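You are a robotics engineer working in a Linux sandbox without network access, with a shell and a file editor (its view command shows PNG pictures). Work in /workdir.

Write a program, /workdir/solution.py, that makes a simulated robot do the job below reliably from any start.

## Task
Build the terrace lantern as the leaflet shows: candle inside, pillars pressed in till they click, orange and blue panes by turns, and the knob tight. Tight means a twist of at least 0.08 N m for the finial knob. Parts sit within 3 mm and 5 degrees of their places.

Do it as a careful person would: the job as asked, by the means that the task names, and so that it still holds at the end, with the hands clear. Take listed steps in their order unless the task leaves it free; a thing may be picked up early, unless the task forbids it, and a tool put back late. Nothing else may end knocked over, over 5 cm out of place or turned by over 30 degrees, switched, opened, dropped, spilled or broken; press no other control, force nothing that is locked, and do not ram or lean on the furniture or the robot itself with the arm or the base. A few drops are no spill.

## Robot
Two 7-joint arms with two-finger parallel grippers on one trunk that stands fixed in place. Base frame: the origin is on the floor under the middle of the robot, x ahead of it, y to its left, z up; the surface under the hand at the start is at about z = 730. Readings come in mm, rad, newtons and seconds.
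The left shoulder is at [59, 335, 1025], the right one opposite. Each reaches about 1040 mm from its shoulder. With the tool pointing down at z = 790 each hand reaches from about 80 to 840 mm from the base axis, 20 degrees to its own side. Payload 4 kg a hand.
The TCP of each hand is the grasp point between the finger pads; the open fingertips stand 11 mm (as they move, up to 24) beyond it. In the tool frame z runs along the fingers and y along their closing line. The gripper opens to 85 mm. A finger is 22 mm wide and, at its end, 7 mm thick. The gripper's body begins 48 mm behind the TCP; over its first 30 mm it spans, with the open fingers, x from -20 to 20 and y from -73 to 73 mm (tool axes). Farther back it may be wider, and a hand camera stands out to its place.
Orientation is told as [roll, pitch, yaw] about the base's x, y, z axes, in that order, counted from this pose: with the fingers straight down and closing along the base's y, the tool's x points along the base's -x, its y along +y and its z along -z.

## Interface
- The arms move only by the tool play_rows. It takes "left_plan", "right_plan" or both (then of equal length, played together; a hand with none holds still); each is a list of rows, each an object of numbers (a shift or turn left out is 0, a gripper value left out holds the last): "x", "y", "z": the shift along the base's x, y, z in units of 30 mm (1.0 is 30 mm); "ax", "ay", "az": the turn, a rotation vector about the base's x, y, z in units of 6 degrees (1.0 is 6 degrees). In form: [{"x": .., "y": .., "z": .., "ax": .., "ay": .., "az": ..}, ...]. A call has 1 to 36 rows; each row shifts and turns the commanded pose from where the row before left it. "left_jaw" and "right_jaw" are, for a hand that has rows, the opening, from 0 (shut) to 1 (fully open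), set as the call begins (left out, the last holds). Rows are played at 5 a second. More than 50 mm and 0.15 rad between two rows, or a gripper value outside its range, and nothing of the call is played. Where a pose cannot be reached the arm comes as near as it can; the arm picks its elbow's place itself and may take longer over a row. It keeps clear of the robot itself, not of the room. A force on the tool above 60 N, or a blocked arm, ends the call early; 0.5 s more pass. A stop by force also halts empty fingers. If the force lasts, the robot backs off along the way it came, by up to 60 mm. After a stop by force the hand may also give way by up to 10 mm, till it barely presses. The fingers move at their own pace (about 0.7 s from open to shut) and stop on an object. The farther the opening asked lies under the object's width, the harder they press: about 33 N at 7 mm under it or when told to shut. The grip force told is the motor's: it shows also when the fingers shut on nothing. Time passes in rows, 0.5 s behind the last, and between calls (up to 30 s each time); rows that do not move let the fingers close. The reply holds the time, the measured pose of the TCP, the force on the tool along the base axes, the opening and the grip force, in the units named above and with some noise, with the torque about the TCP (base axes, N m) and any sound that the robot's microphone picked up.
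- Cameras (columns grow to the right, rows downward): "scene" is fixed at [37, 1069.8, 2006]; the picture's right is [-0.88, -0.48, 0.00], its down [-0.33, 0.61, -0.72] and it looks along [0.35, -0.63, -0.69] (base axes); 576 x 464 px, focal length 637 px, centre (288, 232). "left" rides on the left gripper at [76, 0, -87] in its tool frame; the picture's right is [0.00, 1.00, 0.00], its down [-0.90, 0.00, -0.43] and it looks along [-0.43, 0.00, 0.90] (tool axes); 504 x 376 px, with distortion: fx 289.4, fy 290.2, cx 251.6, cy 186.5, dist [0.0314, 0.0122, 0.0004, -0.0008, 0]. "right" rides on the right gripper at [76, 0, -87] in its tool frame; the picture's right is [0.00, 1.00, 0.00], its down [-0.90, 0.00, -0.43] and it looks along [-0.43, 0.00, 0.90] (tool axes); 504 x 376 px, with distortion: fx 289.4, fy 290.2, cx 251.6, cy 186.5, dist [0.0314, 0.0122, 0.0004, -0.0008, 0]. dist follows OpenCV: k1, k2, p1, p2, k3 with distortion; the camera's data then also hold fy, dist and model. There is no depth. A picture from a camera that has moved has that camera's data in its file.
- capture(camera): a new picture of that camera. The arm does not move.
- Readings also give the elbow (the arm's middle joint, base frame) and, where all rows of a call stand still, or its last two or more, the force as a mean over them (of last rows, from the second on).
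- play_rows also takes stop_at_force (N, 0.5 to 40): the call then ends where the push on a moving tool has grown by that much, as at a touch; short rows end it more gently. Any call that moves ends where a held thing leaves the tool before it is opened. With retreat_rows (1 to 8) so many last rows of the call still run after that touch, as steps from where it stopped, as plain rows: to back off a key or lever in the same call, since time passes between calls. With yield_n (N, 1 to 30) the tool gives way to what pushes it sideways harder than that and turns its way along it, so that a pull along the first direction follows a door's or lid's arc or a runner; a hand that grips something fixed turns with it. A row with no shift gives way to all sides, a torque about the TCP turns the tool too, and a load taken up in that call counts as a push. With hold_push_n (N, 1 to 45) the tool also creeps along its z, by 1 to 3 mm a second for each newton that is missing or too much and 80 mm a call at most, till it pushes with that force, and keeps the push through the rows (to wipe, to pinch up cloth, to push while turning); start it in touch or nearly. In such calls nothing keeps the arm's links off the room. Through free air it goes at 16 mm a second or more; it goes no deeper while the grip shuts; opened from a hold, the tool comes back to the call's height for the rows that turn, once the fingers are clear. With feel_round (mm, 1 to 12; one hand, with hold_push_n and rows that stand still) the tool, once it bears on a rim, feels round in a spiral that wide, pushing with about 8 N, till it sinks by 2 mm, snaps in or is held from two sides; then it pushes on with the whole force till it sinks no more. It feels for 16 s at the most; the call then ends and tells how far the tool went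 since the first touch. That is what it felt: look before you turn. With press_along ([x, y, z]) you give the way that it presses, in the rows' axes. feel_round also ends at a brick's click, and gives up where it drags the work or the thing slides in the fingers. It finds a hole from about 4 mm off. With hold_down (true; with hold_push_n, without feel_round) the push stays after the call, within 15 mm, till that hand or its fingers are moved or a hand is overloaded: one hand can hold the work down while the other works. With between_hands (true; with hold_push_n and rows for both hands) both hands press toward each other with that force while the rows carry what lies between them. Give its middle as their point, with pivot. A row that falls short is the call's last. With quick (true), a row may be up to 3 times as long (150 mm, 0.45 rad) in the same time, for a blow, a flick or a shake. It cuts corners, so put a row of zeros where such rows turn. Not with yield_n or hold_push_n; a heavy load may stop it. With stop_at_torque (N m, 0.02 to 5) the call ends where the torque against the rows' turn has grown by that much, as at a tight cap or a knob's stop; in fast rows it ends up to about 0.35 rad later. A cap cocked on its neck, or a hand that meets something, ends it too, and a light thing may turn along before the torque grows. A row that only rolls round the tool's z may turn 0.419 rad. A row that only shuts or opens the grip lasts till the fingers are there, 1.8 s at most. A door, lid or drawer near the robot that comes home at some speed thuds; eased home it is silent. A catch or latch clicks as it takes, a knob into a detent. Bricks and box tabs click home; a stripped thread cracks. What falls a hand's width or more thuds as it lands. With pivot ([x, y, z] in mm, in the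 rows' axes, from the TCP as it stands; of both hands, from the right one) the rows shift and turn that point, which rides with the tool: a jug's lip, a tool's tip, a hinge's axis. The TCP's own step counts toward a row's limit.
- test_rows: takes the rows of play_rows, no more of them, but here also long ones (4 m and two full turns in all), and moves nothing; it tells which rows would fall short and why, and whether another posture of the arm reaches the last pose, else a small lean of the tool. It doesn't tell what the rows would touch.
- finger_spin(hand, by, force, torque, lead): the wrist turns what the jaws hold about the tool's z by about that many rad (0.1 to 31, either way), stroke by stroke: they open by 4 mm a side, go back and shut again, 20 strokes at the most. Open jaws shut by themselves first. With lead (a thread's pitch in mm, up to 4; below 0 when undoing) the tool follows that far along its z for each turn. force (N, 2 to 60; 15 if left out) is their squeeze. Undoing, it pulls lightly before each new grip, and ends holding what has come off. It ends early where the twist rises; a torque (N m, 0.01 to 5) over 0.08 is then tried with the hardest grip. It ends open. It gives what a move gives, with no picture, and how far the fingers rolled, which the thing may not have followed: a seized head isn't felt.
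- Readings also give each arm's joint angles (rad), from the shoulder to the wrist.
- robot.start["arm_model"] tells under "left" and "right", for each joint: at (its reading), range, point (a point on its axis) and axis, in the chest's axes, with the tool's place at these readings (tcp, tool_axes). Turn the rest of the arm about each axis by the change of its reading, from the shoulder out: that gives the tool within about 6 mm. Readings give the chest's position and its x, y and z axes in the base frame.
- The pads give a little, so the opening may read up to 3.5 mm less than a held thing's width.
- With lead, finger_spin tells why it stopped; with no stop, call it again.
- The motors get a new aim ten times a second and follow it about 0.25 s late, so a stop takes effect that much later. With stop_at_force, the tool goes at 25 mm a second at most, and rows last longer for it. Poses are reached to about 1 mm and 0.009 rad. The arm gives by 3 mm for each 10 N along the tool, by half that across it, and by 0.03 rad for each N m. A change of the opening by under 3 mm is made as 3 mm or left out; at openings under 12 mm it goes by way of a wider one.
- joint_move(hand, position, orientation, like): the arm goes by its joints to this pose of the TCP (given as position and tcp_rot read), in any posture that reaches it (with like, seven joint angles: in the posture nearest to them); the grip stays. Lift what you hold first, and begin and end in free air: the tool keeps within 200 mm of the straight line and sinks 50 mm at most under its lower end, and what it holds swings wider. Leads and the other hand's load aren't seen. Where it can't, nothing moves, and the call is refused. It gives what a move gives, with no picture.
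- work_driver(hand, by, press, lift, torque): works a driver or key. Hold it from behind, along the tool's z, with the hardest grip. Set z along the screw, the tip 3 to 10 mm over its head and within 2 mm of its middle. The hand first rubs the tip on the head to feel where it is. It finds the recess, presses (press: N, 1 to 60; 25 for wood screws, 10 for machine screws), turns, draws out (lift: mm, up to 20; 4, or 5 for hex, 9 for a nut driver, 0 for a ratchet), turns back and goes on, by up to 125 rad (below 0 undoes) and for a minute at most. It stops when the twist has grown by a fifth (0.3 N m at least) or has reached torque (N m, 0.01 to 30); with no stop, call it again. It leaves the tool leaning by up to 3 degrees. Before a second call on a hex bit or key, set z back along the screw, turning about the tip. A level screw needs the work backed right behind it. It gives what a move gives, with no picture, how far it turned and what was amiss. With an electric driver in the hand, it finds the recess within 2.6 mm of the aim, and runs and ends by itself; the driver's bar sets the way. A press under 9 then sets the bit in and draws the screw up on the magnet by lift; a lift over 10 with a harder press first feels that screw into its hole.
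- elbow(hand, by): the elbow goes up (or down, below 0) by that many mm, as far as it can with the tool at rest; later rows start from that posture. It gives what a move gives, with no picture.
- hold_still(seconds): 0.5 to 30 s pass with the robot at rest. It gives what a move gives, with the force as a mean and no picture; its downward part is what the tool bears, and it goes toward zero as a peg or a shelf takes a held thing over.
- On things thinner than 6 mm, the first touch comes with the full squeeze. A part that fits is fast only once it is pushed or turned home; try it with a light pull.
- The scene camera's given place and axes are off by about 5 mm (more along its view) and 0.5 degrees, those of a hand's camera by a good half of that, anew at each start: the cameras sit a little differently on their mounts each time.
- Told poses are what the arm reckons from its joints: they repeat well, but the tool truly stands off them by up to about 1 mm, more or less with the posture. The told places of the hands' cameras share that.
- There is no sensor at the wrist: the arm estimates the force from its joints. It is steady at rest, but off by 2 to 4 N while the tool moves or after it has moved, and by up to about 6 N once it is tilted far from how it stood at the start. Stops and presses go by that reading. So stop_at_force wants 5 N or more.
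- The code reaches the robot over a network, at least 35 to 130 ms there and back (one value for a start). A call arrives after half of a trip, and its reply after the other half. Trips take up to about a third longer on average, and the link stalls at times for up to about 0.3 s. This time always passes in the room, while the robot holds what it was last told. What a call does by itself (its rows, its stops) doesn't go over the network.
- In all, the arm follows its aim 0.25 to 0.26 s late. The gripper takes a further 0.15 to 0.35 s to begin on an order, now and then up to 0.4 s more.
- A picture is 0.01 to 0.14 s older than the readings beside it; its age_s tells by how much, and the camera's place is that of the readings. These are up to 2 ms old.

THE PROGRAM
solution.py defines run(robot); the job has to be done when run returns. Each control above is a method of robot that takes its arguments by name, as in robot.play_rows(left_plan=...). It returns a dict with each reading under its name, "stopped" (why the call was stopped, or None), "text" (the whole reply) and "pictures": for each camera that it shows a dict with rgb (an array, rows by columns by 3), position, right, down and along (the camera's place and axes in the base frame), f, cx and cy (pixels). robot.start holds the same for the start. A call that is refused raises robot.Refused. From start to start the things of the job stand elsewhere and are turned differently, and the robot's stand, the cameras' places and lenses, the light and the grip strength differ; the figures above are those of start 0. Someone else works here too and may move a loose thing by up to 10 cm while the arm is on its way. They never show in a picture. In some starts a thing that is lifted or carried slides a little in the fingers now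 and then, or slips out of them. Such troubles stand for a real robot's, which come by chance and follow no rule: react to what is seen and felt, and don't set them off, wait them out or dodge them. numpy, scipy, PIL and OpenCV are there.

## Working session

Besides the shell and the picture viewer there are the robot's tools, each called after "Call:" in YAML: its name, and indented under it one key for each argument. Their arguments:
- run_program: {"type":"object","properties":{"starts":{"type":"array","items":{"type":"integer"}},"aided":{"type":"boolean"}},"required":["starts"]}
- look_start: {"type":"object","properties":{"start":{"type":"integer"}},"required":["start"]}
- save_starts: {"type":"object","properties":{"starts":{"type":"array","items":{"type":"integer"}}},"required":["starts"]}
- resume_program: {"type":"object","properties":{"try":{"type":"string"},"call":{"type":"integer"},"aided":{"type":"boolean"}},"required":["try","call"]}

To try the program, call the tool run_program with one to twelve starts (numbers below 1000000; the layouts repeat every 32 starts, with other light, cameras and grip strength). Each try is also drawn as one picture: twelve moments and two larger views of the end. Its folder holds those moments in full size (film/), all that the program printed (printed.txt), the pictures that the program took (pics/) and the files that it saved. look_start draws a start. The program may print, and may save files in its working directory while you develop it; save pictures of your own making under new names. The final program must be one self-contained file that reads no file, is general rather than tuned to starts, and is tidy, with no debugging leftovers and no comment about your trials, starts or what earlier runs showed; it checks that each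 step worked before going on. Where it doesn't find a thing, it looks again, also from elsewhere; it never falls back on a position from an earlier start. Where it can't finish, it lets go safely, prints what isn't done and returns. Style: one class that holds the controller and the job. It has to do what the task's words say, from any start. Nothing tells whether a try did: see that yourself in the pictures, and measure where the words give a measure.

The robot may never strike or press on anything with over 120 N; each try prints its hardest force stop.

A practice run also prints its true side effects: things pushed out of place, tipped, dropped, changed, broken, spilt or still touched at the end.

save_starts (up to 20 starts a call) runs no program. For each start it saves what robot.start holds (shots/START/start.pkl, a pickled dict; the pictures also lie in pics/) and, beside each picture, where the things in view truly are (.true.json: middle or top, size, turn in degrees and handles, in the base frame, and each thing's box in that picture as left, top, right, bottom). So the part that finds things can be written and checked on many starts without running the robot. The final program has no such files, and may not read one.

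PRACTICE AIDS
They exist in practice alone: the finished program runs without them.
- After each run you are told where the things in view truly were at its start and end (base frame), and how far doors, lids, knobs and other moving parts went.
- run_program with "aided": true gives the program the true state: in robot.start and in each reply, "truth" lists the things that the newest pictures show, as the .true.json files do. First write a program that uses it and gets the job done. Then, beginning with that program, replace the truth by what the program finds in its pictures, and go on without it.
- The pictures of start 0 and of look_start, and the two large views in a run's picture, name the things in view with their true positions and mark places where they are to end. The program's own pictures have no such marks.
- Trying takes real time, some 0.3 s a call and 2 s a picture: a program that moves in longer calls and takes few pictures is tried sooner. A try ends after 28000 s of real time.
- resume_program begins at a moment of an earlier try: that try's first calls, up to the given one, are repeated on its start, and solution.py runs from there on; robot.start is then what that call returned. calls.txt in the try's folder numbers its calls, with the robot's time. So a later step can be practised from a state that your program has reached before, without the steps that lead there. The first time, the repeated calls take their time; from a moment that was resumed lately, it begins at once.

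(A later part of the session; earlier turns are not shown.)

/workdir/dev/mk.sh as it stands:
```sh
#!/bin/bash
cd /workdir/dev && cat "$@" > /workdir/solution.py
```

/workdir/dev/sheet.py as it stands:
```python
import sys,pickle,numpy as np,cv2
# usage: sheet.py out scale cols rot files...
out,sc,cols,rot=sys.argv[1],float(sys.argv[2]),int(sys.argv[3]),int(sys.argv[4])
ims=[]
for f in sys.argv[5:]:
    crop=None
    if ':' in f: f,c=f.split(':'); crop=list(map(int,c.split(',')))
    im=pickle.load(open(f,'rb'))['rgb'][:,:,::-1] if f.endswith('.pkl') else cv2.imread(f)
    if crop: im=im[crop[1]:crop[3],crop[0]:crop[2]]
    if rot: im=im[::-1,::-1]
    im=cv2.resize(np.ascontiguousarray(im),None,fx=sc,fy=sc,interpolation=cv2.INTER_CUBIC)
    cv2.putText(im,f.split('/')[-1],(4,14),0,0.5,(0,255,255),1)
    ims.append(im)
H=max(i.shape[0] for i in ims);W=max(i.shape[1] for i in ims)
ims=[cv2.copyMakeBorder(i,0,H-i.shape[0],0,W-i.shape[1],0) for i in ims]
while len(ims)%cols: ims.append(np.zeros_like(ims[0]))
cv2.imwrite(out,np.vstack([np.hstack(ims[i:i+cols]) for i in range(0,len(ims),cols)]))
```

Call:
run_program:
  starts: [1]

```text
start 1: the program ran to its end; ended at 119 s after 103 calls; force stops 0; side effects: none; picture: runs/007_start1/film.png
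truly, at the start (base frame, mm): candle cup middle [699.0, 190.0, 756.0], turned -90.0 degrees; candle middle [699.0, 265.0, 770.0], turned -90.0 degrees; orange glass pane middle [589.0, 280.0, 797.0], turned 0.0 degrees; blue glass pane middle [589.0, 204.0, 797.0], turned 0.0 degrees; orange glass pane middle [589.0, 242.0, 797.0], turned 0.0 degrees; blue glass pane middle [589.0, 166.0, 797.0], turned 0.0 degrees; orange glass pane middle [589.0, 128.0, 797.0], turned 0.0 degrees; blue glass pane middle [589.0, 90.0, 797.0], turned 0.0 degrees; lantern roof middle [734.0, -225.0, 786.0], turned -90.0 degrees; copper cowl middle [521.0, -99.0, 749.0], turned 0.0 degrees; lantern pillar middle [564.0, -145.0, 799.0], turned -90.0 degrees; lantern pillar middle [564.0, -205.0, 799.0], turned -90.0 degrees; lantern pillar middle [564.0, -265.0, 799.0], turned -90.0 degrees; lantern pillar middle [624.0, -145.0, 799.0], turned -90.0 degrees; lantern pillar middle [624.0, -205.0, 799.0], turned -90.0 degrees; lantern pillar middle [624.0, -265.0, 799.0], turned -90.0 degrees
truly, at the end (base frame, mm): candle cup middle [694.0, -11.0, 760.0], turned -90.0 degrees; candle middle [694.0, -11.0, 778.0], turned -90.0 degrees; orange glass pane middle [589.0, 280.0, 797.0], turned 0.0 degrees; blue glass pane middle [589.0, 204.0, 797.0], turned 0.0 degrees; orange glass pane middle [589.0, 242.0, 797.0], turned 0.0 degrees; blue glass pane middle [589.0, 166.0, 797.0], turned 0.0 degrees; orange glass pane middle [589.0, 128.0, 797.0], turned 0.0 degrees; blue glass pane middle [589.0, 90.0, 797.0], turned 0.0 degrees; lantern roof middle [734.0, -225.0, 786.0], turned -90.0 degrees; copper cowl middle [521.0, -99.0, 749.0], turned 0.0 degrees; lantern pillar middle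 [564.0, -145.0, 799.0], turned -90.0 degrees; lantern pillar middle [564.0, -205.0, 799.0], turned -90.0 degrees; lantern pillar middle [564.0, -265.0, 799.0], turned -90.0 degrees; lantern pillar middle [644.0, -39.0, 804.0], turned -89.0 degrees; lantern pillar middle [624.0, -205.0, 799.0], turned -90.0 degrees; lantern pillar middle [624.0, -265.0, 799.0], turned -90.0 degrees
 row 16 (left hand): the force on the tool changed by as much as was asked; the commanded pose now lies on the row's line, as far along as the tool got ["stopped in row 16 (left hand): the force on the tool changed by as much as was asked; the commanded pose now lies on the row's line, as far along as the tool got"]
 t=73.2 [694.2, -10.5, 806.6] F [-1.9, -0.7, 1.7] T [-0.01, 0.12, -0.06] gap 30.0 19.7  
[0.574, 0.607, 0.421, 1.614, -0.44, 0.654, 0.393]
grip t=87.0 [624.0, -144.5, 842.9] F [1.2, -3.7, 0.9] T [0.53, 0.39, 0.12] gap 9.6 24.8  
lift t=88.6 [624.1, -145.2, 863.6] F [1.4, -2.2, -0.3] T [0.25, 0.35, 0.07] gap 9.6 24.3  
(array([0.2, 0.4, 0.1]), array([-0.05, -0.32,  0.03]))
down t=98.0 [643.7, -38.5, 847.9] F [0.0, -1.0, 0.4] T [0.1, 0.15, 0.06] gap 9.6 24.4 STOP stopped in row 16 (right hand): the force on the tool changed by as much as was asked; the commanded pose now lies on the row's line, as far along as the tool got ["stopped in row 16 (right hand): the force on the tool changed by as much as was asked; the commanded pose now lies on the row's line, as far along as the tool got"]
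 t=99.1 [643.8, -38.4, 847.9] F [0.1, -0.7, 0.4] T [0.1, 0.14, 0.05] gap 9.6 24.5  
 push t=100.4 [643.5, -38.6, 847.9] F [0.6, -1.1, 2.1] T [0.21, 0.15, 0.12] gap 9.6 24.6  
 push t=101.6 [643.6, -38.6, 847.8] F [0.3, -1.3, 3.6] T [0.18, 0.18, 0.12] gap 9.6 25.1  
 push t=102.8 [643.9, -38.5, 847.8] F [0.1, -1.2, 4.7] T [0.16, 0.2, 0.12] gap 9.6 25.1  
 push t=104.0 [643.9, -38.7, 847.7] F [0.1, -1.0, 6.1] T [0.22, 0.19, 0.13] gap 9.6 25.2  
 push t=105.2 [644.1, -38.5, 847.7] F [-0.7, -1.7, 8.4] T [0.13, 0.34, 0.14] gap 9.6 25.3  
 push t=106.4 [644.1, -38.7, 847.6] F [-0.6, -1.2, 9.7] T [0.17, 0.35, 0.13] gap 9.6 25.2  
 push t=107.6 [643.9, -38.8, 846.7] F [0.0, -1.9, 11.1] T [0.22, 0.38, 0.15] gap 9.6 24.7  ['heard: snap']
 push t=108.8 [644.0, -38.8, 846.7] F [-1.6, -2.4, 12.8] T [0.2, 0.4, 0.14] gap 9.6 25.2  
 push t=110.0 [644.0, -38.8, 846.7] F [-2.3, -2.6, 14.1] T [0.18, 0.43, 0.14] gap 9.6 24.3  
 push t=111.1 [644.1, -38.8, 846.7] F [-2.8, -2.9, 15.6] T [0.17, 0.48, 0.13] gap 9.6 24.8  
 push t=112.3 [644.1, -38.7, 846.7] F [-3.3, -3.1, 16.9] T [0.15, 0.5, 0.13] gap 9.6 24.9  
 push t=113.5 [644.1, -38.7, 846.7] F [-3.9, -3.2, 18.3] T [0.12, 0.52, 0.12] gap 9.6 25.3  
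 push t=114.7 [644.1, -38.7, 846.7] F [-4.5, -3.5, 19.8] T [0.11, 0.57, 0.12] gap 9.6 25.0  
 push t=115.9 [644.1, -38.7, 846.7] F [-3.8, -2.6, 20.6] T [0.11, 0.57, 0.13] gap 9.6 24.9
```

```bash
cd /workdir; cat $(ls -d runs/*/ | tail -1)printed.txt | cut -c1-260
```

```text
(array([ 0.3, -0.8,  0.4]), array([ 0.35,  0.08, -0.26])) [0.714, 0.969, 0.958, 1.504, -1.162, 0.845, 0.867]
 hold (array([-0.1, -0.4,  0.5]), array([ 0.35,  0.08, -0.26]))
 hold (array([-0.1, -0.4,  0.3]), array([ 0.35,  0.08, -0.26]))
 hold (array([-0.1, -0.4,  0.4]), array([ 0.35,  0.08, -0.26]))
 hold (array([-0.1, -0.4,  0.4]), array([ 0.35,  0.08, -0.26]))
 zero (array([-0.9, -0.1,  0.6]), array([ 0.35,  0.08, -0.26]))
 zero (array([-0.9, -0.1,  0.5]), array([ 0.35,  0.08, -0.26]))
 corr (array([ 0.2,  0.4, -0.7]), array([-0.39, -0.02,  0.15]))
   hold (array([ 0.2,  0.4, -0.6]), array([-0.39, -0.02,  0.15]))
 corr (array([-0.1,  0.3,  0.3]), array([ 0.15,  0.14, -0.06]))
   hold (array([0.1, 0.1, 0.8]), array([ 0.13,  0.08, -0.06]))
 corr (array([-0.1,  0.2,  0. ]), array([ 0.13,  0.08, -0.06]))
   hold (array([0. , 0.2, 0.2]), array([ 0.13,  0.08, -0.06]))
 corr (array([0. , 0.1, 0.2]), array([ 0.13,  0.08, -0.06]))
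   hold (array([0. , 0.1, 0.2]), array([ 0.13,  0.08, -0.06]))
 +0.3 (array([-0.1,  0.2,  0.1]), array([ 0.13,  0.08, -0.06]))
 +0.3 (array([ 0.6, -0.4, -0.2]), array([ 0.13,  0.08, -0.06]))
 +0.3 (array([ 0.6, -0.4, -0.2]), array([ 0.13,  0.08, -0.06]))
 +0.3 (array([ 0.6, -0.4, -0.1]), array([ 0.13,  0.08, -0.06]))
 +0.2deg (array([ 0.6, -0.4, -0.1]), array([ 0.13,  0.08, -0.06]))
 +0.2deg (array([ 0.6, -0.4, -0.1]), array([ 0.13,  0.08, -0.06]))
 +0.2deg (array([ 0.6, -0.4, -0.1]), array([ 0.13,  0.08, -0.06]))
 +0.2deg (array([ 1.3, -0.2, -0.9]), array([-0.08,  0.73, -0.15]))
 away (array([0. , 0. , 0.1]), array([0.11, 0.21, 0.32]))
 back (array([-0.6,  0.1,  0.2]), array([-0.18, -0.25, -0.15]))
 away (array([0.8, 0.3, 0.1]), array([ 0.15, -0.04, -0.04]))
 back (array([-0.3, -0.3, -0.3]), array([ 0.1 , -0.03,  0.05]))
 away (array([-0.1,  0.1, -0.4]), array([ 0.13,  0.08, -0.  ]))
 back (array([0. , 0.4, 0.7]), array([-0.21, -0.18, -0.05]))
(array([-0.3, -0.3,  0.3]), array([ 0.23, -0.18, -0.11]))
grip t=45.3 [698.8, 189.6, 776.3] F [-0.3, -0.5, 1.3] T [0.11, 0.07, -0.08] gap 38.4 25.0  
lift t=46.1 [698.4, 189.8, 816.6] F [-0.1, -1.3, 0.8] T [0.14, 0.05, -0.09] gap 38.4 24.5  
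(array([0.8, 0. , 0.6]), array([ 0.1 , -0.03,  0.05]))
down t=53.0 [694.0, -10.8, 783.7] F [-2.5, -0.9, 2.5] T [0.18, -0.04, -0.04] gap 38.4 24.1 STOP stopped in row 7 (left hand): the force on the tool changed by as much as was asked; the commanded pose now lies on the row's line, as far along as the tool got ["s
 t=54.1 [694.1, -10.8, 783.7] F [-2.4, -1.2, 2.2] T [0.19, -0.06, -0.04] gap 38.4 24.5  
grip t=61.9 [699.1, 265.0, 798.3] F [-1.5, -0.2, 0.2] T [0.02, -0.18, -0.04] gap 30.0 19.7  
(array([ 0.1,  0.1, -0.8]), array([0.03, 0.11, 0.01]))
down t=72.1 [694.2, -10.5, 806.6] F [-2.0, -0.6, 1.9] T [-0.02, 0.11, -0.05] gap 30.0 19.3 STOP stopped in row 16 (left hand): the force on the tool changed by as much as was asked; the commanded pose now lies on the row's line, as far along as the tool got ["
 t=73.2 [694.2, -10.5, 806.6] F [-1.9, -0.7, 1.7] T [-0.01, 0.12, -0.06] gap 30.0 19.7  
[0.574, 0.607, 0.421, 1.614, -0.44, 0.654, 0.393]
grip t=87.0 [624.0, -144.5, 842.9] F [1.2, -3.7, 0.9] T [0.53, 0.39, 0.12] gap 9.6 24.8  
lift t=88.6 [624.1, -145.2, 863.6] F [1.4, -2.2, -0.3] T [0.25, 0.35, 0.07] gap 9.6 24.3  
(array([0.2, 0.4, 0.1]), array([-0.05, -0.32,  0.03]))
down t=98.0 [643.7, -38.5, 847.9] F [0.0, -1.0, 0.4] T [0.1, 0.15, 0.06] gap 9.6 24.4 STOP stopped in row 16 (right hand): the force on the tool changed by as much as was asked; the commanded pose now lies on the row's line, as far along as the tool got ["stop
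 t=99.1 [643.8, -38.4, 847.9] F [0.1, -0.7, 0.4] T [0.1, 0.14, 0.05] gap 9.6 24.5  
 push t=100.4 [643.5, -38.6, 847.9] F [0.6, -1.1, 2.1] T [0.21, 0.15, 0.12] gap 9.6 24.6  
 push t=101.6 [643.6, -38.6, 847.8] F [0.3, -1.3, 3.6] T [0.18, 0.18, 0.12] gap 9.6 25.1  
 push t=102.8 [643.9, -38.5, 847.8] F [0.1, -1.2, 4.7] T [0.16, 0.2, 0.12] gap 9.6 25.1  
 push t=104.0 [643.9, -38.7, 847.7] F [0.1, -1.0, 6.1] T [0.22, 0.19, 0.13] gap 9.6 25.2  
 push t=105.2 [644.1, -38.5, 847.7] F [-0.7, -1.7, 8.4] T [0.13, 0.34, 0.14] gap 9.6 25.3  
 push t=106.4 [644.1, -38.7, 847.6] F [-0.6, -1.2, 9.7] T [0.17, 0.35, 0.13] gap 9.6 25.2  
 push t=107.6 [643.9, -38.8, 846.7] F [0.0, -1.9, 11.1] T [0.22, 0.38, 0.15] gap 9.6 24.7  ['heard: snap']
 push t=108.8 [644.0, -38.8, 846.7] F [-1.6, -2.4, 12.8] T [0.2, 0.4, 0.14] gap 9.6 25.2  
 push t=110.0 [644.0, -38.8, 846.7] F [-2.3, -2.6, 14.1] T [0.18, 0.43, 0.14] gap 9.6 24.3  
 push t=111.1 [644.1, -38.8, 846.7] F [-2.8, -2.9, 15.6] T [0.17, 0.48, 0.13] gap 9.6 24.8  
 push t=112.3 [644.1, -38.7, 846.7] F [-3.3, -3.1, 16.9] T [0.15, 0.5, 0.13] gap 9.6 24.9  
 push t=113.5 [644.1, -38.7, 846.7] F [-3.9, -3.2, 18.3] T [0.12, 0.52, 0.12] gap 9.6 25.3  
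 push t=114.7 [644.1, -38.7, 846.7] F [-4.5, -3.5, 19.8] T [0.11, 0.57, 0.12] gap 9.6 25.0  
 push t=115.9 [644.1, -38.7, 846.7] F [-3.8, -2.6, 20.6] T [0.11, 0.57, 0.13] gap 9.6 24.9  
```

```bash
cd /workdir; R=runs/007_start1; python3 dev/sheet.py v/a.png 1.15 3 0 $R/cup{0,3,4}.pkl $R/can{0,2}.pkl $R/pil{0,3,6}.pkl $R/sc1.pkl:40,0,544,376
```

```text
(no output)
```

View /workdir/v/a.png

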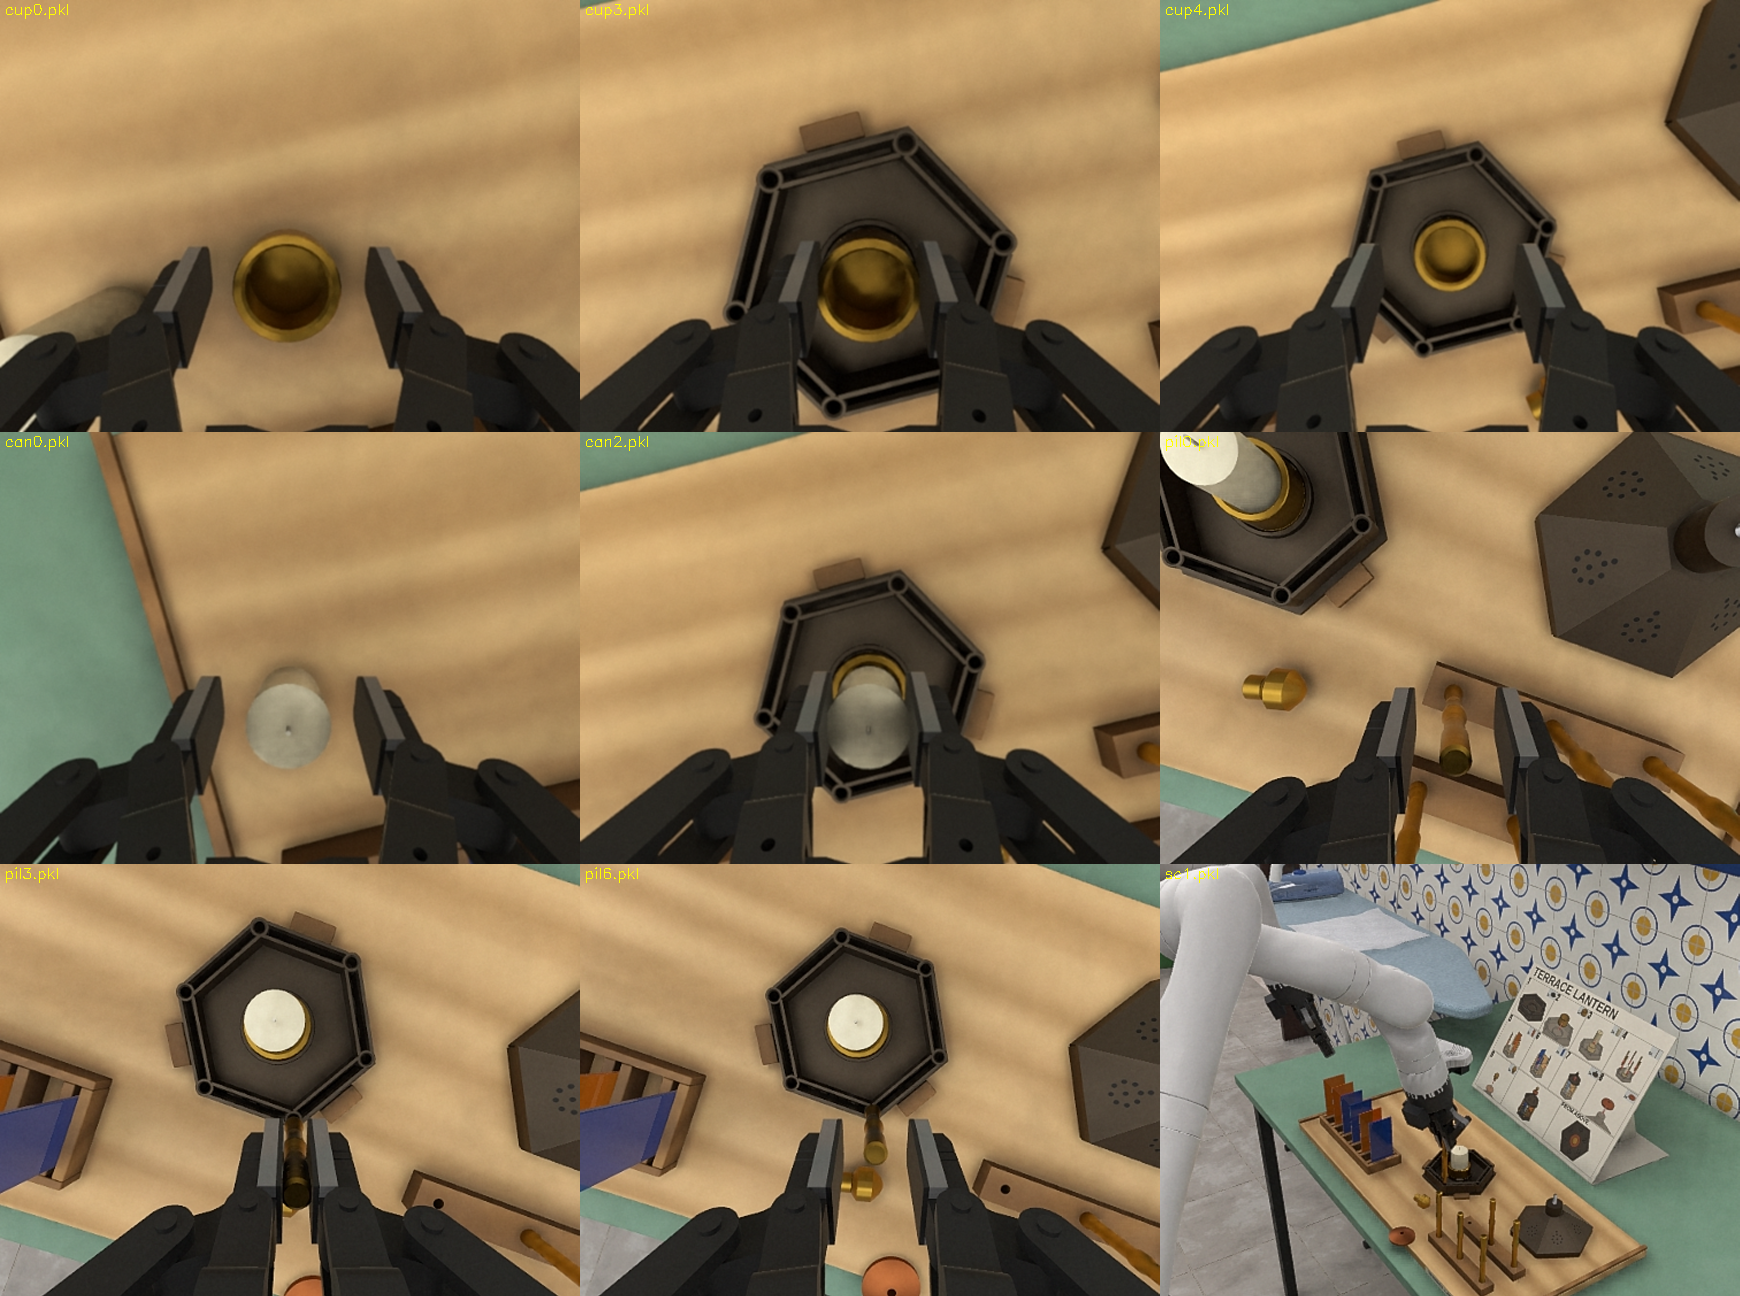

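```bash
cd /workdir/dev && cat > lib1.py <<'EOF'
import numpy as np, cv2, pickle, time
from scipy.spatial.transform import Rotation as Rot
R0 = np.diag([-1., 1., -1.])
CAM = np.array([76., 0, -87])
def rz(a): return Rot.from_euler('z', a, degrees=True).as_matrix()
def ry(a): return Rot.from_euler('y', a, degrees=True).as_matrix()
def rx(a): return Rot.from_euler('x', a, degrees=True).as_matrix()
def down(yaw=0, pitch=0, roll=0): return rz(yaw) @ ry(pitch) @ rx(roll) @ R0
def tool(phi, th): return rz(phi) @ ry(-th) @ np.diag([1., -1., -1.])
def rv(R): return Rot.from_matrix(R).as_rotvec()
def mr(w): return Rot.from_rotvec(w).as_matrix()
SH={'left':np.array([59.,335,1025]),'right':np.array([59.,-335,1025])}
def reach(h,p,R): return np.linalg.norm(np.array(p)-R[:,2]*309.5-SH[h])
class Bot:
    def __init__(s, robot):
        s.r = robot; s.last = robot.hold_still(seconds=0.5)
        s.cmd = {h: s.pose(h) for h in ('left','right')}
    def pose(s, h):
        return np.array(s.last[h+'_position'], float), Rot.from_euler('xyz', s.last[h+'_tcp_rot']).as_matrix() @ R0
    def say(s,h,tag=''):
        l=s.last
        ex=[x[:150] for x in l['text'].split('\n') if not x.startswith(('left_','right_','chest','time')) and 'joints allow' not in x]
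        print(tag,'t=%.1f'%l['time'],l[h+'_position'],'F',l[h+'_force'],'T',l[h+'_ft_torque'],'gap',l[h+'_finger_gap'],l[h+'_grip_force'],ex or '')
    def play(s, h, rows, jaw=None, **k):
        for i in range(0, len(rows), 36):
            a = {h+'_plan': [dict(zip(('x','y','z','ax','ay','az'), map(float, np.r_[r[:3]/30, np.degrees(r[3:])/6]))) for r in rows[i:i+36]]}
            if jaw is not None: a[h+'_jaw'] = float(np.clip(jaw/85, 0, 1))
            s.last = s.r.play_rows(**a, **k)
            p,R=s.cmd[h]
            for r in rows[i:i+36]: p=p+r[:3]; R=mr(r[3:])@R
            q,Q=s.pose(h)
            bad='out of reach' in s.last['text']
            if bad: s.say(h,'!!REACH')
            if s.last['stopped'] or bad or 'hold_push_n' in k or 'yield_n' in k or 'pivot' in k: s.cmd[h]=(q,Q); break
            if np.linalg.norm(q-p)<1.5: p=p+0.2*(q-p); R=mr(0.2*rv(Q@R.T))@R
            s.cmd[h]=(p,R)
        return s.last
    def rows(s, h, p, R=None, step=40, ang=0.13, still=0):
        p0, Ra = s.cmd[h]
        d = np.array(p, float) - p0
        w = np.zeros(3) if R is None else rv(R @ Ra.T)
        n = int(max(1, np.ceil(np.linalg.norm(d)/step), np.ceil(np.linalg.norm(w)/ang)))
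        return [np.r_[d,w]/n]*n + [np.zeros(6)]*still
    def go(s, h, p, R=None, jaw=None, step=40, ang=0.13, still=0, **k):
        return s.play(h, s.rows(h, p, R, step, ang, still), jaw, **k)
    def rel(s, h, d, jaw=None, step=40, still=0, **k):
        return s.go(h, s.cmd[h][0]+np.array(d), None, jaw, step, still=still, **k)
    def jaw(s, h, w, n=1): return s.play(h, [np.zeros(6)]*n, w)
    def hold(s,t=0.5): s.last=s.r.hold_still(seconds=t)
    def fine(s,h,p,R,off=(0,0,0),n=4,tol=0.3):
        p=np.array(p,float); off=np.array(off,float); loc=R.T@off
        s.go(h,p,R,still=1)
        for i in range(n):
            q,Q=s.pose(h); e=p+off-q-Q@loc
            if np.linalg.norm(e[:2])<tol: break
            s.rel(h,0.7*e,still=1)
        q,Q=s.pose(h)
        return (p+off-q-Q@loc).round(2),i
    def snap(s, h, name=None):
        pic = s.r.capture(camera=h)['pictures'][h]
        if name:
            rec = dict(pic); rec['read'] = {k:v for k,v in s.last.items() if k!='pictures'}
            pickle.dump(rec, open(name+'.pkl','wb'))
        return pic
    def look(s, h, tgt, dist, R, name=None):
        ax = R @ np.array([-0.4297, 0, 0.903])
        s.go(h, np.array(tgt) - ax*dist - R @ CAM, R, still=1)
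        return s.snap(h, name)
Z=np.zeros(6)
B=np.array([693.7,-10.2])
def sock(a): return B+58*np.array([np.cos(np.radians(a)),np.sin(np.radians(a))])
EOF
cat > e4.py <<'EOF'
def run(robot):
    b = Bot(robot)
    h='right'
    R=tool(20,20)
    for k,(src,a,off) in enumerate([((564,-145),30,(1.0,0)),((624,-205),330,(0,1.5)),((564,-205),90,(-2.0,0)),((624,-265),270,(2,2)),((564,-265),150,(0,0))]):
        p=b.cmd[h][0]; b.go(h,[p[0],p[1],900]); b.go(h,[*src,900],R,jaw=30); b.fine(h,[*src,843],R)
        b.jaw(h,0); b.rel(h,[0,0,20],step=10); b.rel(h,[0,0,110])
        if k==0:
            b.go(h,[560,-20,980],R,still=1)
            b.look('left',[560,-20,915],190,tool(-50,75),'tip'); b.go('left',[500,300,980],tool(-15,22))
        S=sock(a)+off
        b.go(h,[*S,975],R); print(k,off,b.fine(h,[*S,864],R,(0,0,-95)))
        b.rel(h,[0,0,-25],step=2,stop_at_force=5); b.say(h,'down')
        b.play(h,[Z]*2,hold_push_n=20,feel_round=4,press_along=[0,0,-1]); b.say(h,'feel'); b.hold(); b.say(h,'after')
        b.jaw(h,25); b.say(h,'open')
    b.rel(h,[0,0,60]); b.look(h,[*B,800],230,tool(20,25),'pils')
    b.go(h,[500,-330,950],R)
    h='left'
    th=25
    for k,(y,a,phi) in enumerate([(128,240,-30),(242,120,30),(280,0,None),(90,180,-90),(166,60,-30),(204,300,30)]):
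        C=B+50.2*np.array([np.cos(np.radians(a)),np.sin(np.radians(a))])
        if phi is None: Rp=tool(-90,th); Rq=tool(0,th); z=849-9+24; w=62; wc=30
        else: Rp=tool(0,th); Rq=tool(phi,th); z=849; w=22; wc=0
        p=b.cmd[h][0]; b.go(h,[p[0],p[1],900]); b.go(h,[589,y,900],Rp,jaw=w); b.snap(h,'pa%d'%k); b.fine(h,[589,y,z],Rp)
        b.snap(h,'pb%d'%k)
        b.jaw(h,wc); b.say(h,'grip'); b.rel(h,[0,0,25],step=10); b.rel(h,[0,0,100])
        b.go(h,[*C,z+125],Rq); print(k,a,b.fine(h,[*C,z+25],Rq,(0,0,745-z))); b.say(h,'over'); b.snap(h,'pc%d'%k)
        b.rel(h,[0,0,-25],step=2,stop_at_force=5); b.say(h,'down %.1f'%(b.pose(h)[0][2]-z))
        b.jaw(h,w-8 if phi is not None else w); b.say(h,'open'); b.rel(h,[0,0,50],still=1); b.snap(h,'pd%d'%k)
    b.look(h,[*B,800],230,tool(-20,25),'panes')
    b.go(h,[500,300,980],tool(-15,22))
EOF
./mk.sh lib1.py e4.py; tail -3 ../runs/007_start1/calls.txt; cat > last.sh <<'EOF'
#!/bin/bash
cd /workdir; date; D=$(ls -d runs/*/ | tail -1); echo $D; cat ${D}printed.txt | cut -c1-${1:-300}
EOF
chmod +x last.sh
```

```text
101 117.7 s play_rows
102 118.7 s play_rows
103 118.8 s capture
```

Call:
resume_program:
  try: "007_start1"
  call: 102

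```text
start 1: the program ran to its end; ended at 440 s after 222 calls; force stops 0; side effects: none; picture: runs/008_start1/film.png
truly, at the start (base frame, mm): candle cup middle [699.0, 190.0, 756.0], turned -90.0 degrees; candle middle [699.0, 265.0, 770.0], turned -90.0 degrees; orange glass pane middle [589.0, 280.0, 797.0], turned 0.0 degrees; blue glass pane middle [589.0, 204.0, 797.0], turned 0.0 degrees; orange glass pane middle [589.0, 242.0, 797.0], turned 0.0 degrees; blue glass pane middle [589.0, 166.0, 797.0], turned 0.0 degrees; orange glass pane middle [589.0, 128.0, 797.0], turned 0.0 degrees; blue glass pane middle [589.0, 90.0, 797.0], turned 0.0 degrees; lantern roof middle [734.0, -225.0, 786.0], turned -90.0 degrees; copper cowl middle [521.0, -99.0, 749.0], turned 0.0 degrees; lantern pillar middle [564.0, -145.0, 799.0], turned -90.0 degrees; lantern pillar middle [564.0, -205.0, 799.0], turned -90.0 degrees; lantern pillar middle [564.0, -265.0, 799.0], turned -90.0 degrees; lantern pillar middle [624.0, -145.0, 799.0], turned -90.0 degrees; lantern pillar middle [624.0, -205.0, 799.0], turned -90.0 degrees; lantern pillar middle [624.0, -265.0, 799.0], turned -90.0 degrees
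truly, at the end (base frame, mm): candle cup middle [694.0, -10.0, 760.0], turned -90.0 degrees; candle middle [694.0, -10.0, 778.0], turned -90.0 degrees; orange glass pane middle [744.0, -11.0, 801.0], turned 90.0 degrees; blue glass pane middle [719.0, -53.0, 801.0], turned 30.0 degrees; orange glass pane middle [667.0, 34.0, 816.0], turned 30.0 degrees; blue glass pane middle [719.0, 33.0, 816.0], turned -31.0 degrees; orange glass pane middle [669.0, -53.0, 801.0], turned -30.0 degrees; blue glass pane middle [644.0, -9.0, 816.0], turned -90.0 degrees; lantern roof middle [734.0, -225.0, 786.0], turned -90.0 degrees; copper cowl middle [521.0, -99.0, 749.0], turned 0.0 degrees; lantern pillar middle [744.0, 19.0, 804.0], turned -89.0 degrees; lantern pillar middle [694.0, 48.0, 804.0], turned -86.0 degrees; lantern pillar middle [642.0, 20.0, 805.0], turned -64.0 degrees; lantern pillar middle [644.0, -39.0, 804.0], turned -89.0 degrees; lantern pillar middle [744.0, -39.0, 805.0], turned -82.0 degrees; lantern pillar middle [694.0, -68.0, 804.0], turned -89.0 degrees
0.32] gap 14.0 0.1 
grip t=352.4 [589.2, 280.0, 864.3] F [0.6, 1.0, 0.3] T [-0.12, 0.1, -0.11] gap 45.6 25.0 
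2 0 (array([-0.1 ,  0.42, -0.  ]), 3)
over t=363.4 [743.8, -10.4, 889.0] F [-0.5, 1.8, 1.1] T [-0.33, 0.19, -0.3] gap 45.6 24.2 
down 16.5 t=365.8 [743.8, -10.3, 880.5] F [-0.8, 0.5, 2.3] T [-0.08, 0.1, -0.14] gap 45.6 24.8 ["stopped in row 8 (left hand): the force on the tool changed by as much as was asked; the commanded pose now lies on the row's line, as far along as th"]
open t=366.9 [743.6, -10.1, 880.0] F [-0.9, 0.4, 1.1] T [-0.01, 0.07, -0.14] gap 62.4 0.1 
grip t=373.4 [589.3, 90.3, 849.3] F [-1.4, -1.1, 2.1] T [0.22, 0.13, -0.05] gap 2.8 20.5 
3 180 (array([-0.39,  0.37,  0.5 ]), 3)
over t=384.6 [643.8, -10.6, 873.5] F [-3.0, -0.5, 1.2] T [0.02, -0.43, 0.17] gap 2.8 19.8 
down 19.6 t=386.7 [644.2, -9.9, 868.6] F [-2.6, 1.0, 1.8] T [-0.06, -0.38, 0.17] gap 2.8 20.3 ["stopped in row 7 (left hand): the force on the tool changed by as much as was asked; the commanded pose now lies on the row's line, as far along as th"]
open t=387.9 [643.5, -10.0, 868.6] F [-2.6, 1.0, 0.8] T [-0.03, -0.41, 0.14] gap 14.0 0.0 
grip t=399.9 [588.2, 166.0, 848.8] F [-0.3, -1.1, 1.1] T [0.2, 0.13, -0.04] gap 2.8 19.9 
4 60 (array([-0.28, -0.09, -0.  ]), 0)
over t=405.5 [719.2, 33.3, 874.0] F [-1.2, 0.7, 0.4] T [0.07, -0.01, -0.08] gap 2.8 20.4 
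down 19.7 t=407.4 [719.0, 33.0, 868.7] F [-0.6, 1.0, 1.5] T [0.03, 0.06, -0.09] gap 2.8 20.1 ["stopped in row 6 (left hand): the force on the tool changed by as much as was asked; the commanded pose now lies on the row's line, as far along as th"]
open t=408.6 [719.0, 33.0, 868.7] F [-0.5, 1.0, 1.1] T [0.01, 0.05, -0.09] gap 14.0 0.2 
grip t=417.6 [589.0, 203.9, 848.9] F [-2.6, -0.4, 0.4] T [0.25, -0.24, -0.1] gap 2.8 20.0 
!!REACH t=422.7 [715.8, -49.1, 972.7] F [-0.3, 0.1, 0.5] T [-0.07, 0.08, -0.21] gap 2.8 19.1 ['left hand out of reach, approached as far as the arm can: row 8 (row 8: joint 4 at its end (1 is at the shoulder); short by 6.0 mm and 0.017 rad)']
5 300 (array([-0.72, -0.74, -0.2 ]), 3)
over t=428.3 [719.6, -53.0, 874.2] F [-2.1, -0.7, 0.3] T [0.39, -0.14, -0.14] gap 2.8 19.4 
down 3.8 t=431.9 [719.0, -53.6, 852.8] F [-1.4, 0.0, 2.1] T [0.03, 0.05, -0.1] gap 2.8 20.1 ["stopped in row 13 (left hand): the force on the tool changed by as much as was asked; the commanded pose now lies on the row's line, as far along as t"]
open t=433.1 [719.0, -53.6, 852.7] F [-1.2, 0.1, 1.3] T [0.07, 0.04, -0.09] gap 14.0 0.1
```

```bash
/workdir/dev/last.sh
```

```text
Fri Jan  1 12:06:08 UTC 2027
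runs/008_start1/
0 (1.0, 0) (array([-0.68,  0.53, -0.3 ]), 3)
down t=146.1 [745.2, 18.3, 847.5] F [1.2, -2.7, 0.7] T [0.26, 0.32, 0.1] gap 9.6 24.8 ["stopped in row 12 (right hand): the force on the tool changed by as much as was asked; the commanded pose now lies on the row's line, as far along as "]
feel t=149.2 [744.6, 18.6, 846.2] F [-3.1, -3.6, 0.8] T [0.24, -0.07, 0.07] gap 9.6 25.0 ['the right tool went since the first touch: [-0.5, 0.0, -1.0]', 'heard: snap', 'stopped in row 2 (right hand): it sank and bears again, or is held from two sides; the commanded pose is now the measured one']
after t=150.3 [744.6, 18.6, 846.2] F [-3.5, -3.7, 0.5] T [0.24, -0.04, 0.05] gap 9.6 24.8 
open t=151.7 [746.2, 19.2, 845.3] F [0.1, -3.2, 0.5] T [0.33, 0.17, 0.15] gap 24.8 0.2 
1 (0, 1.5) (array([0.18, 0.1 , 0.4 ]), 3)
down t=172.1 [744.3, -38.0, 848.8] F [-1.0, -2.1, 1.9] T [0.11, 0.12, 0.0] gap 9.6 24.9 ["stopped in row 11 (right hand): the force on the tool changed by as much as was asked; the commanded pose now lies on the row's line, as far along as "]
feel t=189.3 [744.2, -37.6, 847.4] F [2.5, -3.5, 7.7] T [-0.12, 0.17, 0.1] gap 9.6 24.9 ['the right tool went since the first touch: [-0.3, 0.4, -1.4]']
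after t=190.4 [744.2, -37.6, 847.4] F [2.5, -3.7, 7.3] T [-0.08, 0.17, 0.11] gap 9.6 25.0 
open t=192.0 [744.0, -37.6, 847.3] F [1.2, -1.1, 0.2] T [0.06, 0.29, 0.09] gap 24.8 0.1 
2 (-2.0, 0) (array([-0.11,  0.87, -0.31]), 3)
down t=213.6 [693.3, 46.8, 858.7] F [0.9, -0.8, 1.6] T [0.04, 0.22, -0.09] gap 9.6 25.0 ["stopped in row 6 (right hand): the force on the tool changed by as much as was asked; the commanded pose now lies on the row's line, as far along as t"]
feel t=219.6 [694.3, 49.7, 845.4] F [-0.6, -2.7, 0.8] T [0.16, 0.13, 0.12] gap 9.6 24.7 ['the right tool went since the first touch: [0.8, 2.9, -13.3]', 'heard: snap', 'stopped in row 2 (right hand): it sank and bears again, or is held from two sides; the commanded pose is now the measured one']
after t=220.7 [694.3, 49.7, 845.4] F [-0.8, -2.4, 0.5] T [0.15, 0.14, 0.12] gap 9.6 25.0 
open t=221.9 [694.6, 49.8, 844.5] F [-0.9, -1.5, -0.1] T [0.14, 0.01, 0.19] gap 24.4 0.1 
3 (2, 2) (array([0.08, 0.47, 0.4 ]), 3)
down t=245.4 [695.7, -66.6, 852.4] F [2.0, 0.2, 0.9] T [-0.03, 0.47, 0.03] gap 9.6 24.2 ["stopped in row 8 (right hand): the force on the tool changed by as much as was asked; the commanded pose now lies on the row's line, as far along as t"]
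feel t=248.6 [695.2, -67.1, 846.8] F [-0.9, -0.6, 0.5] T [0.06, 0.12, 0.0] gap 9.6 24.8 ['the right tool went since the first touch: [-1.1, -0.5, -1.0]', 'heard: snap', 'stopped in row 2 (right hand): it sank and bears again, or is held from two sides; the commanded pose is now the measured one']
after t=249.7 [695.2, -67.1, 846.8] F [-1.0, 0.5, 0.3] T [-0.16, 0.27, -0.03] gap 9.6 25.0 
open t=250.9 [695.7, -66.7, 846.7] F [2.0, -3.2, -0.6] T [0.43, 0.43, 0.19] gap 24.8 0.1 
4 (0, 0) (array([ 0.32,  0.25, -0.  ]), 3)
down t=275.1 [644.3, 19.0, 848.4] F [1.1, 0.1, 1.4] T [0.08, 0.37, 0.1] gap 9.6 24.8 ["stopped in row 10 (right hand): the force on the tool changed by as much as was asked; the commanded pose now lies on the row's line, as far along as "]
feel t=292.2 [644.0, 19.0, 846.7] F [1.6, -0.3, 6.2] T [0.07, 0.0, 0.09] gap 9.6 25.2 ['the right tool went since the first touch: [-0.6, -0.2, -1.4]']
after t=293.3 [643.9, 19.0, 846.7] F [1.6, -0.3, 6.3] T [0.05, 0.03, 0.1] gap 9.6 24.9 
open t=294.9 [643.8, 19.1, 846.8] F [-0.3, -1.0, -0.5] T [0.04, 0.12, 0.09] gap 24.8 0.1 
grip t=305.3 [589.6, 127.9, 848.9] F [-4.0, -0.7, 2.9] T [0.16, -0.1, -0.19] gap 2.8 20.3 
0 240 (array([ 0.16, -0.72, -0.  ]), 3)
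over t=315.4 [668.2, -52.6, 874.0] F [-0.4, -0.6, 0.0] T [0.07, 0.02, -0.02] gap 2.8 19.8 
down 4.0 t=319.0 [668.4, -53.0, 853.0] F [-1.9, -1.0, 0.8] T [0.18, -0.06, 0.32] gap 2.8 19.5 ["stopped in row 13 (left hand): the force on the tool changed by as much as was asked; the commanded pose now lies on the row's line, as far along as t"]
open t=320.5 [668.4, -53.2, 853.0] F [-1.9, -0.9, 0.6] T [0.15, -0.07, 0.31] gap 14.0 0.1 
grip t=328.7 [589.9, 241.6, 848.9] F [1.7, 1.4, 2.9] T [-0.16, 0.44, -0.2] gap 2.8 19.8 
1 120 (array([ 0.27, -0.01, -0.2 ]), 3)
over t=339.1 [668.9, 33.4, 874.2] F [-4.5, -0.8, -0.4] T [-0.04, -0.26, -0.13] gap 2.8 19.8 
down 23.9 t=340.5 [668.8, 33.3, 872.9] F [-3.8, 0.6, 1.2] T [-0.11, -0.26, -0.21] gap 2.8 19.9 ["stopped in row 4 (left hand): the force on the tool changed by as much as was asked; the commanded pose now lies on the row's line, as far along as th"]
open t=341.7 [669.4, 34.1, 873.1] F [-3.6, 0.7, 1.4] T [-0.09, -0.4, -0.32] gap 14.0 0.1 
grip t=352.4 [589.2, 280.0, 864.3] F [0.6, 1.0, 0.3] T [-0.12, 0.1, -0.11] gap 45.6 25.0 
2 0 (array([-0.1 ,  0.42, -0.  ]), 3)
over t=363.4 [743.8, -10.4, 889.0] F [-0.5, 1.8, 1.1] T [-0.33, 0.19, -0.3] gap 45.6 24.2 
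down 16.5 t=365.8 [743.8, -10.3, 880.5] F [-0.8, 0.5, 2.3] T [-0.08, 0.1, -0.14] gap 45.6 24.8 ["stopped in row 8 (left hand): the force on the tool changed by as much as was asked; the commanded pose now lies on the row's line, as far along as th"]
open t=366.9 [743.6, -10.1, 880.0] F [-0.9, 0.4, 1.1] T [-0.01, 0.07, -0.14] gap 62.4 0.1 
grip t=373.4 [589.3, 90.3, 849.3] F [-1.4, -1.1, 2.1] T [0.22, 0.13, -0.05] gap 2.8 20.5 
3 180 (array([-0.39,  0.37,  0.5 ]), 3)
over t=384.6 [643.8, -10.6, 873.5] F [-3.0, -0.5, 1.2] T [0.02, -0.43, 0.17] gap 2.8 19.8 
down 19.6 t=386.7 [644.2, -9.9, 868.6] F [-2.6, 1.0, 1.8] T [-0.06, -0.38, 0.17] gap 2.8 20.3 ["stopped in row 7 (left hand): the force on the tool changed by as much as was asked; the commanded pose now lies on the row's line, as far along as th"]
open t=387.9 [643.5, -10.0, 868.6] F [-2.6, 1.0, 0.8] T [-0.03, -0.41, 0.14] gap 14.0 0.0 
grip t=399.9 [588.2, 166.0, 848.8] F [-0.3, -1.1, 1.1] T [0.2, 0.13, -0.04] gap 2.8 19.9 
4 60 (array([-0.28, -0.09, -0.  ]), 0)
over t=405.5 [719.2, 33.3, 874.0] F [-1.2, 0.7, 0.4] T [0.07, -0.01, -0.08] gap 2.8 20.4 
down 19.7 t=407.4 [719.0, 33.0, 868.7] F [-0.6, 1.0, 1.5] T [0.03, 0.06, -0.09] gap 2.8 20.1 ["stopped in row 6 (left hand): the force on the tool changed by as much as was asked; the commanded pose now lies on the row's line, as far along as th"]
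open t=408.6 [719.0, 33.0, 868.7] F [-0.5, 1.0, 1.1] T [0.01, 0.05, -0.09] gap 14.0 0.2 
grip t=417.6 [589.0, 203.9, 848.9] F [-2.6, -0.4, 0.4] T [0.25, -0.24, -0.1] gap 2.8 20.0 
!!REACH t=422.7 [715.8, -49.1, 972.7] F [-0.3, 0.1, 0.5] T [-0.07, 0.08, -0.21] gap 2.8 19.1 ['left hand out of reach, approached as far as the arm can: row 8 (row 8: joint 4 at its end (1 is at the shoulder); short by 6.0 mm and 0.017 rad)']
5 300 (array([-0.72, -0.74, -0.2 ]), 3)
over t=428.3 [719.6, -53.0, 874.2] F [-2.1, -0.7, 0.3] T [0.39, -0.14, -0.14] gap 2.8 19.4 
down 3.8 t=431.9 [719.0, -53.6, 852.8] F [-1.4, 0.0, 2.1] T [0.03, 0.05, -0.1] gap 2.8 20.1 ["stopped in row 13 (left hand): the force on the tool changed by as much as was asked; the commanded pose now lies on the row's line, as far along as t"]
open t=433.1 [719.0, -53.6, 852.7] F [-1.2, 0.1, 1.3] T [0.07, 0.04, -0.09] gap 14.0 0.1 
```

```bash
cd /workdir; R=runs/008_start1; python3 dev/sheet.py v/a.png 1.15 3 0 $R/tip.pkl $R/pils.pkl $R/panes.pkl $R/pa0.pkl $R/pb0.pkl $R/pc0.pkl $R/pb2.pkl $R/pc2.pkl $R/pc4.pkl
```

```text
(no output)
```

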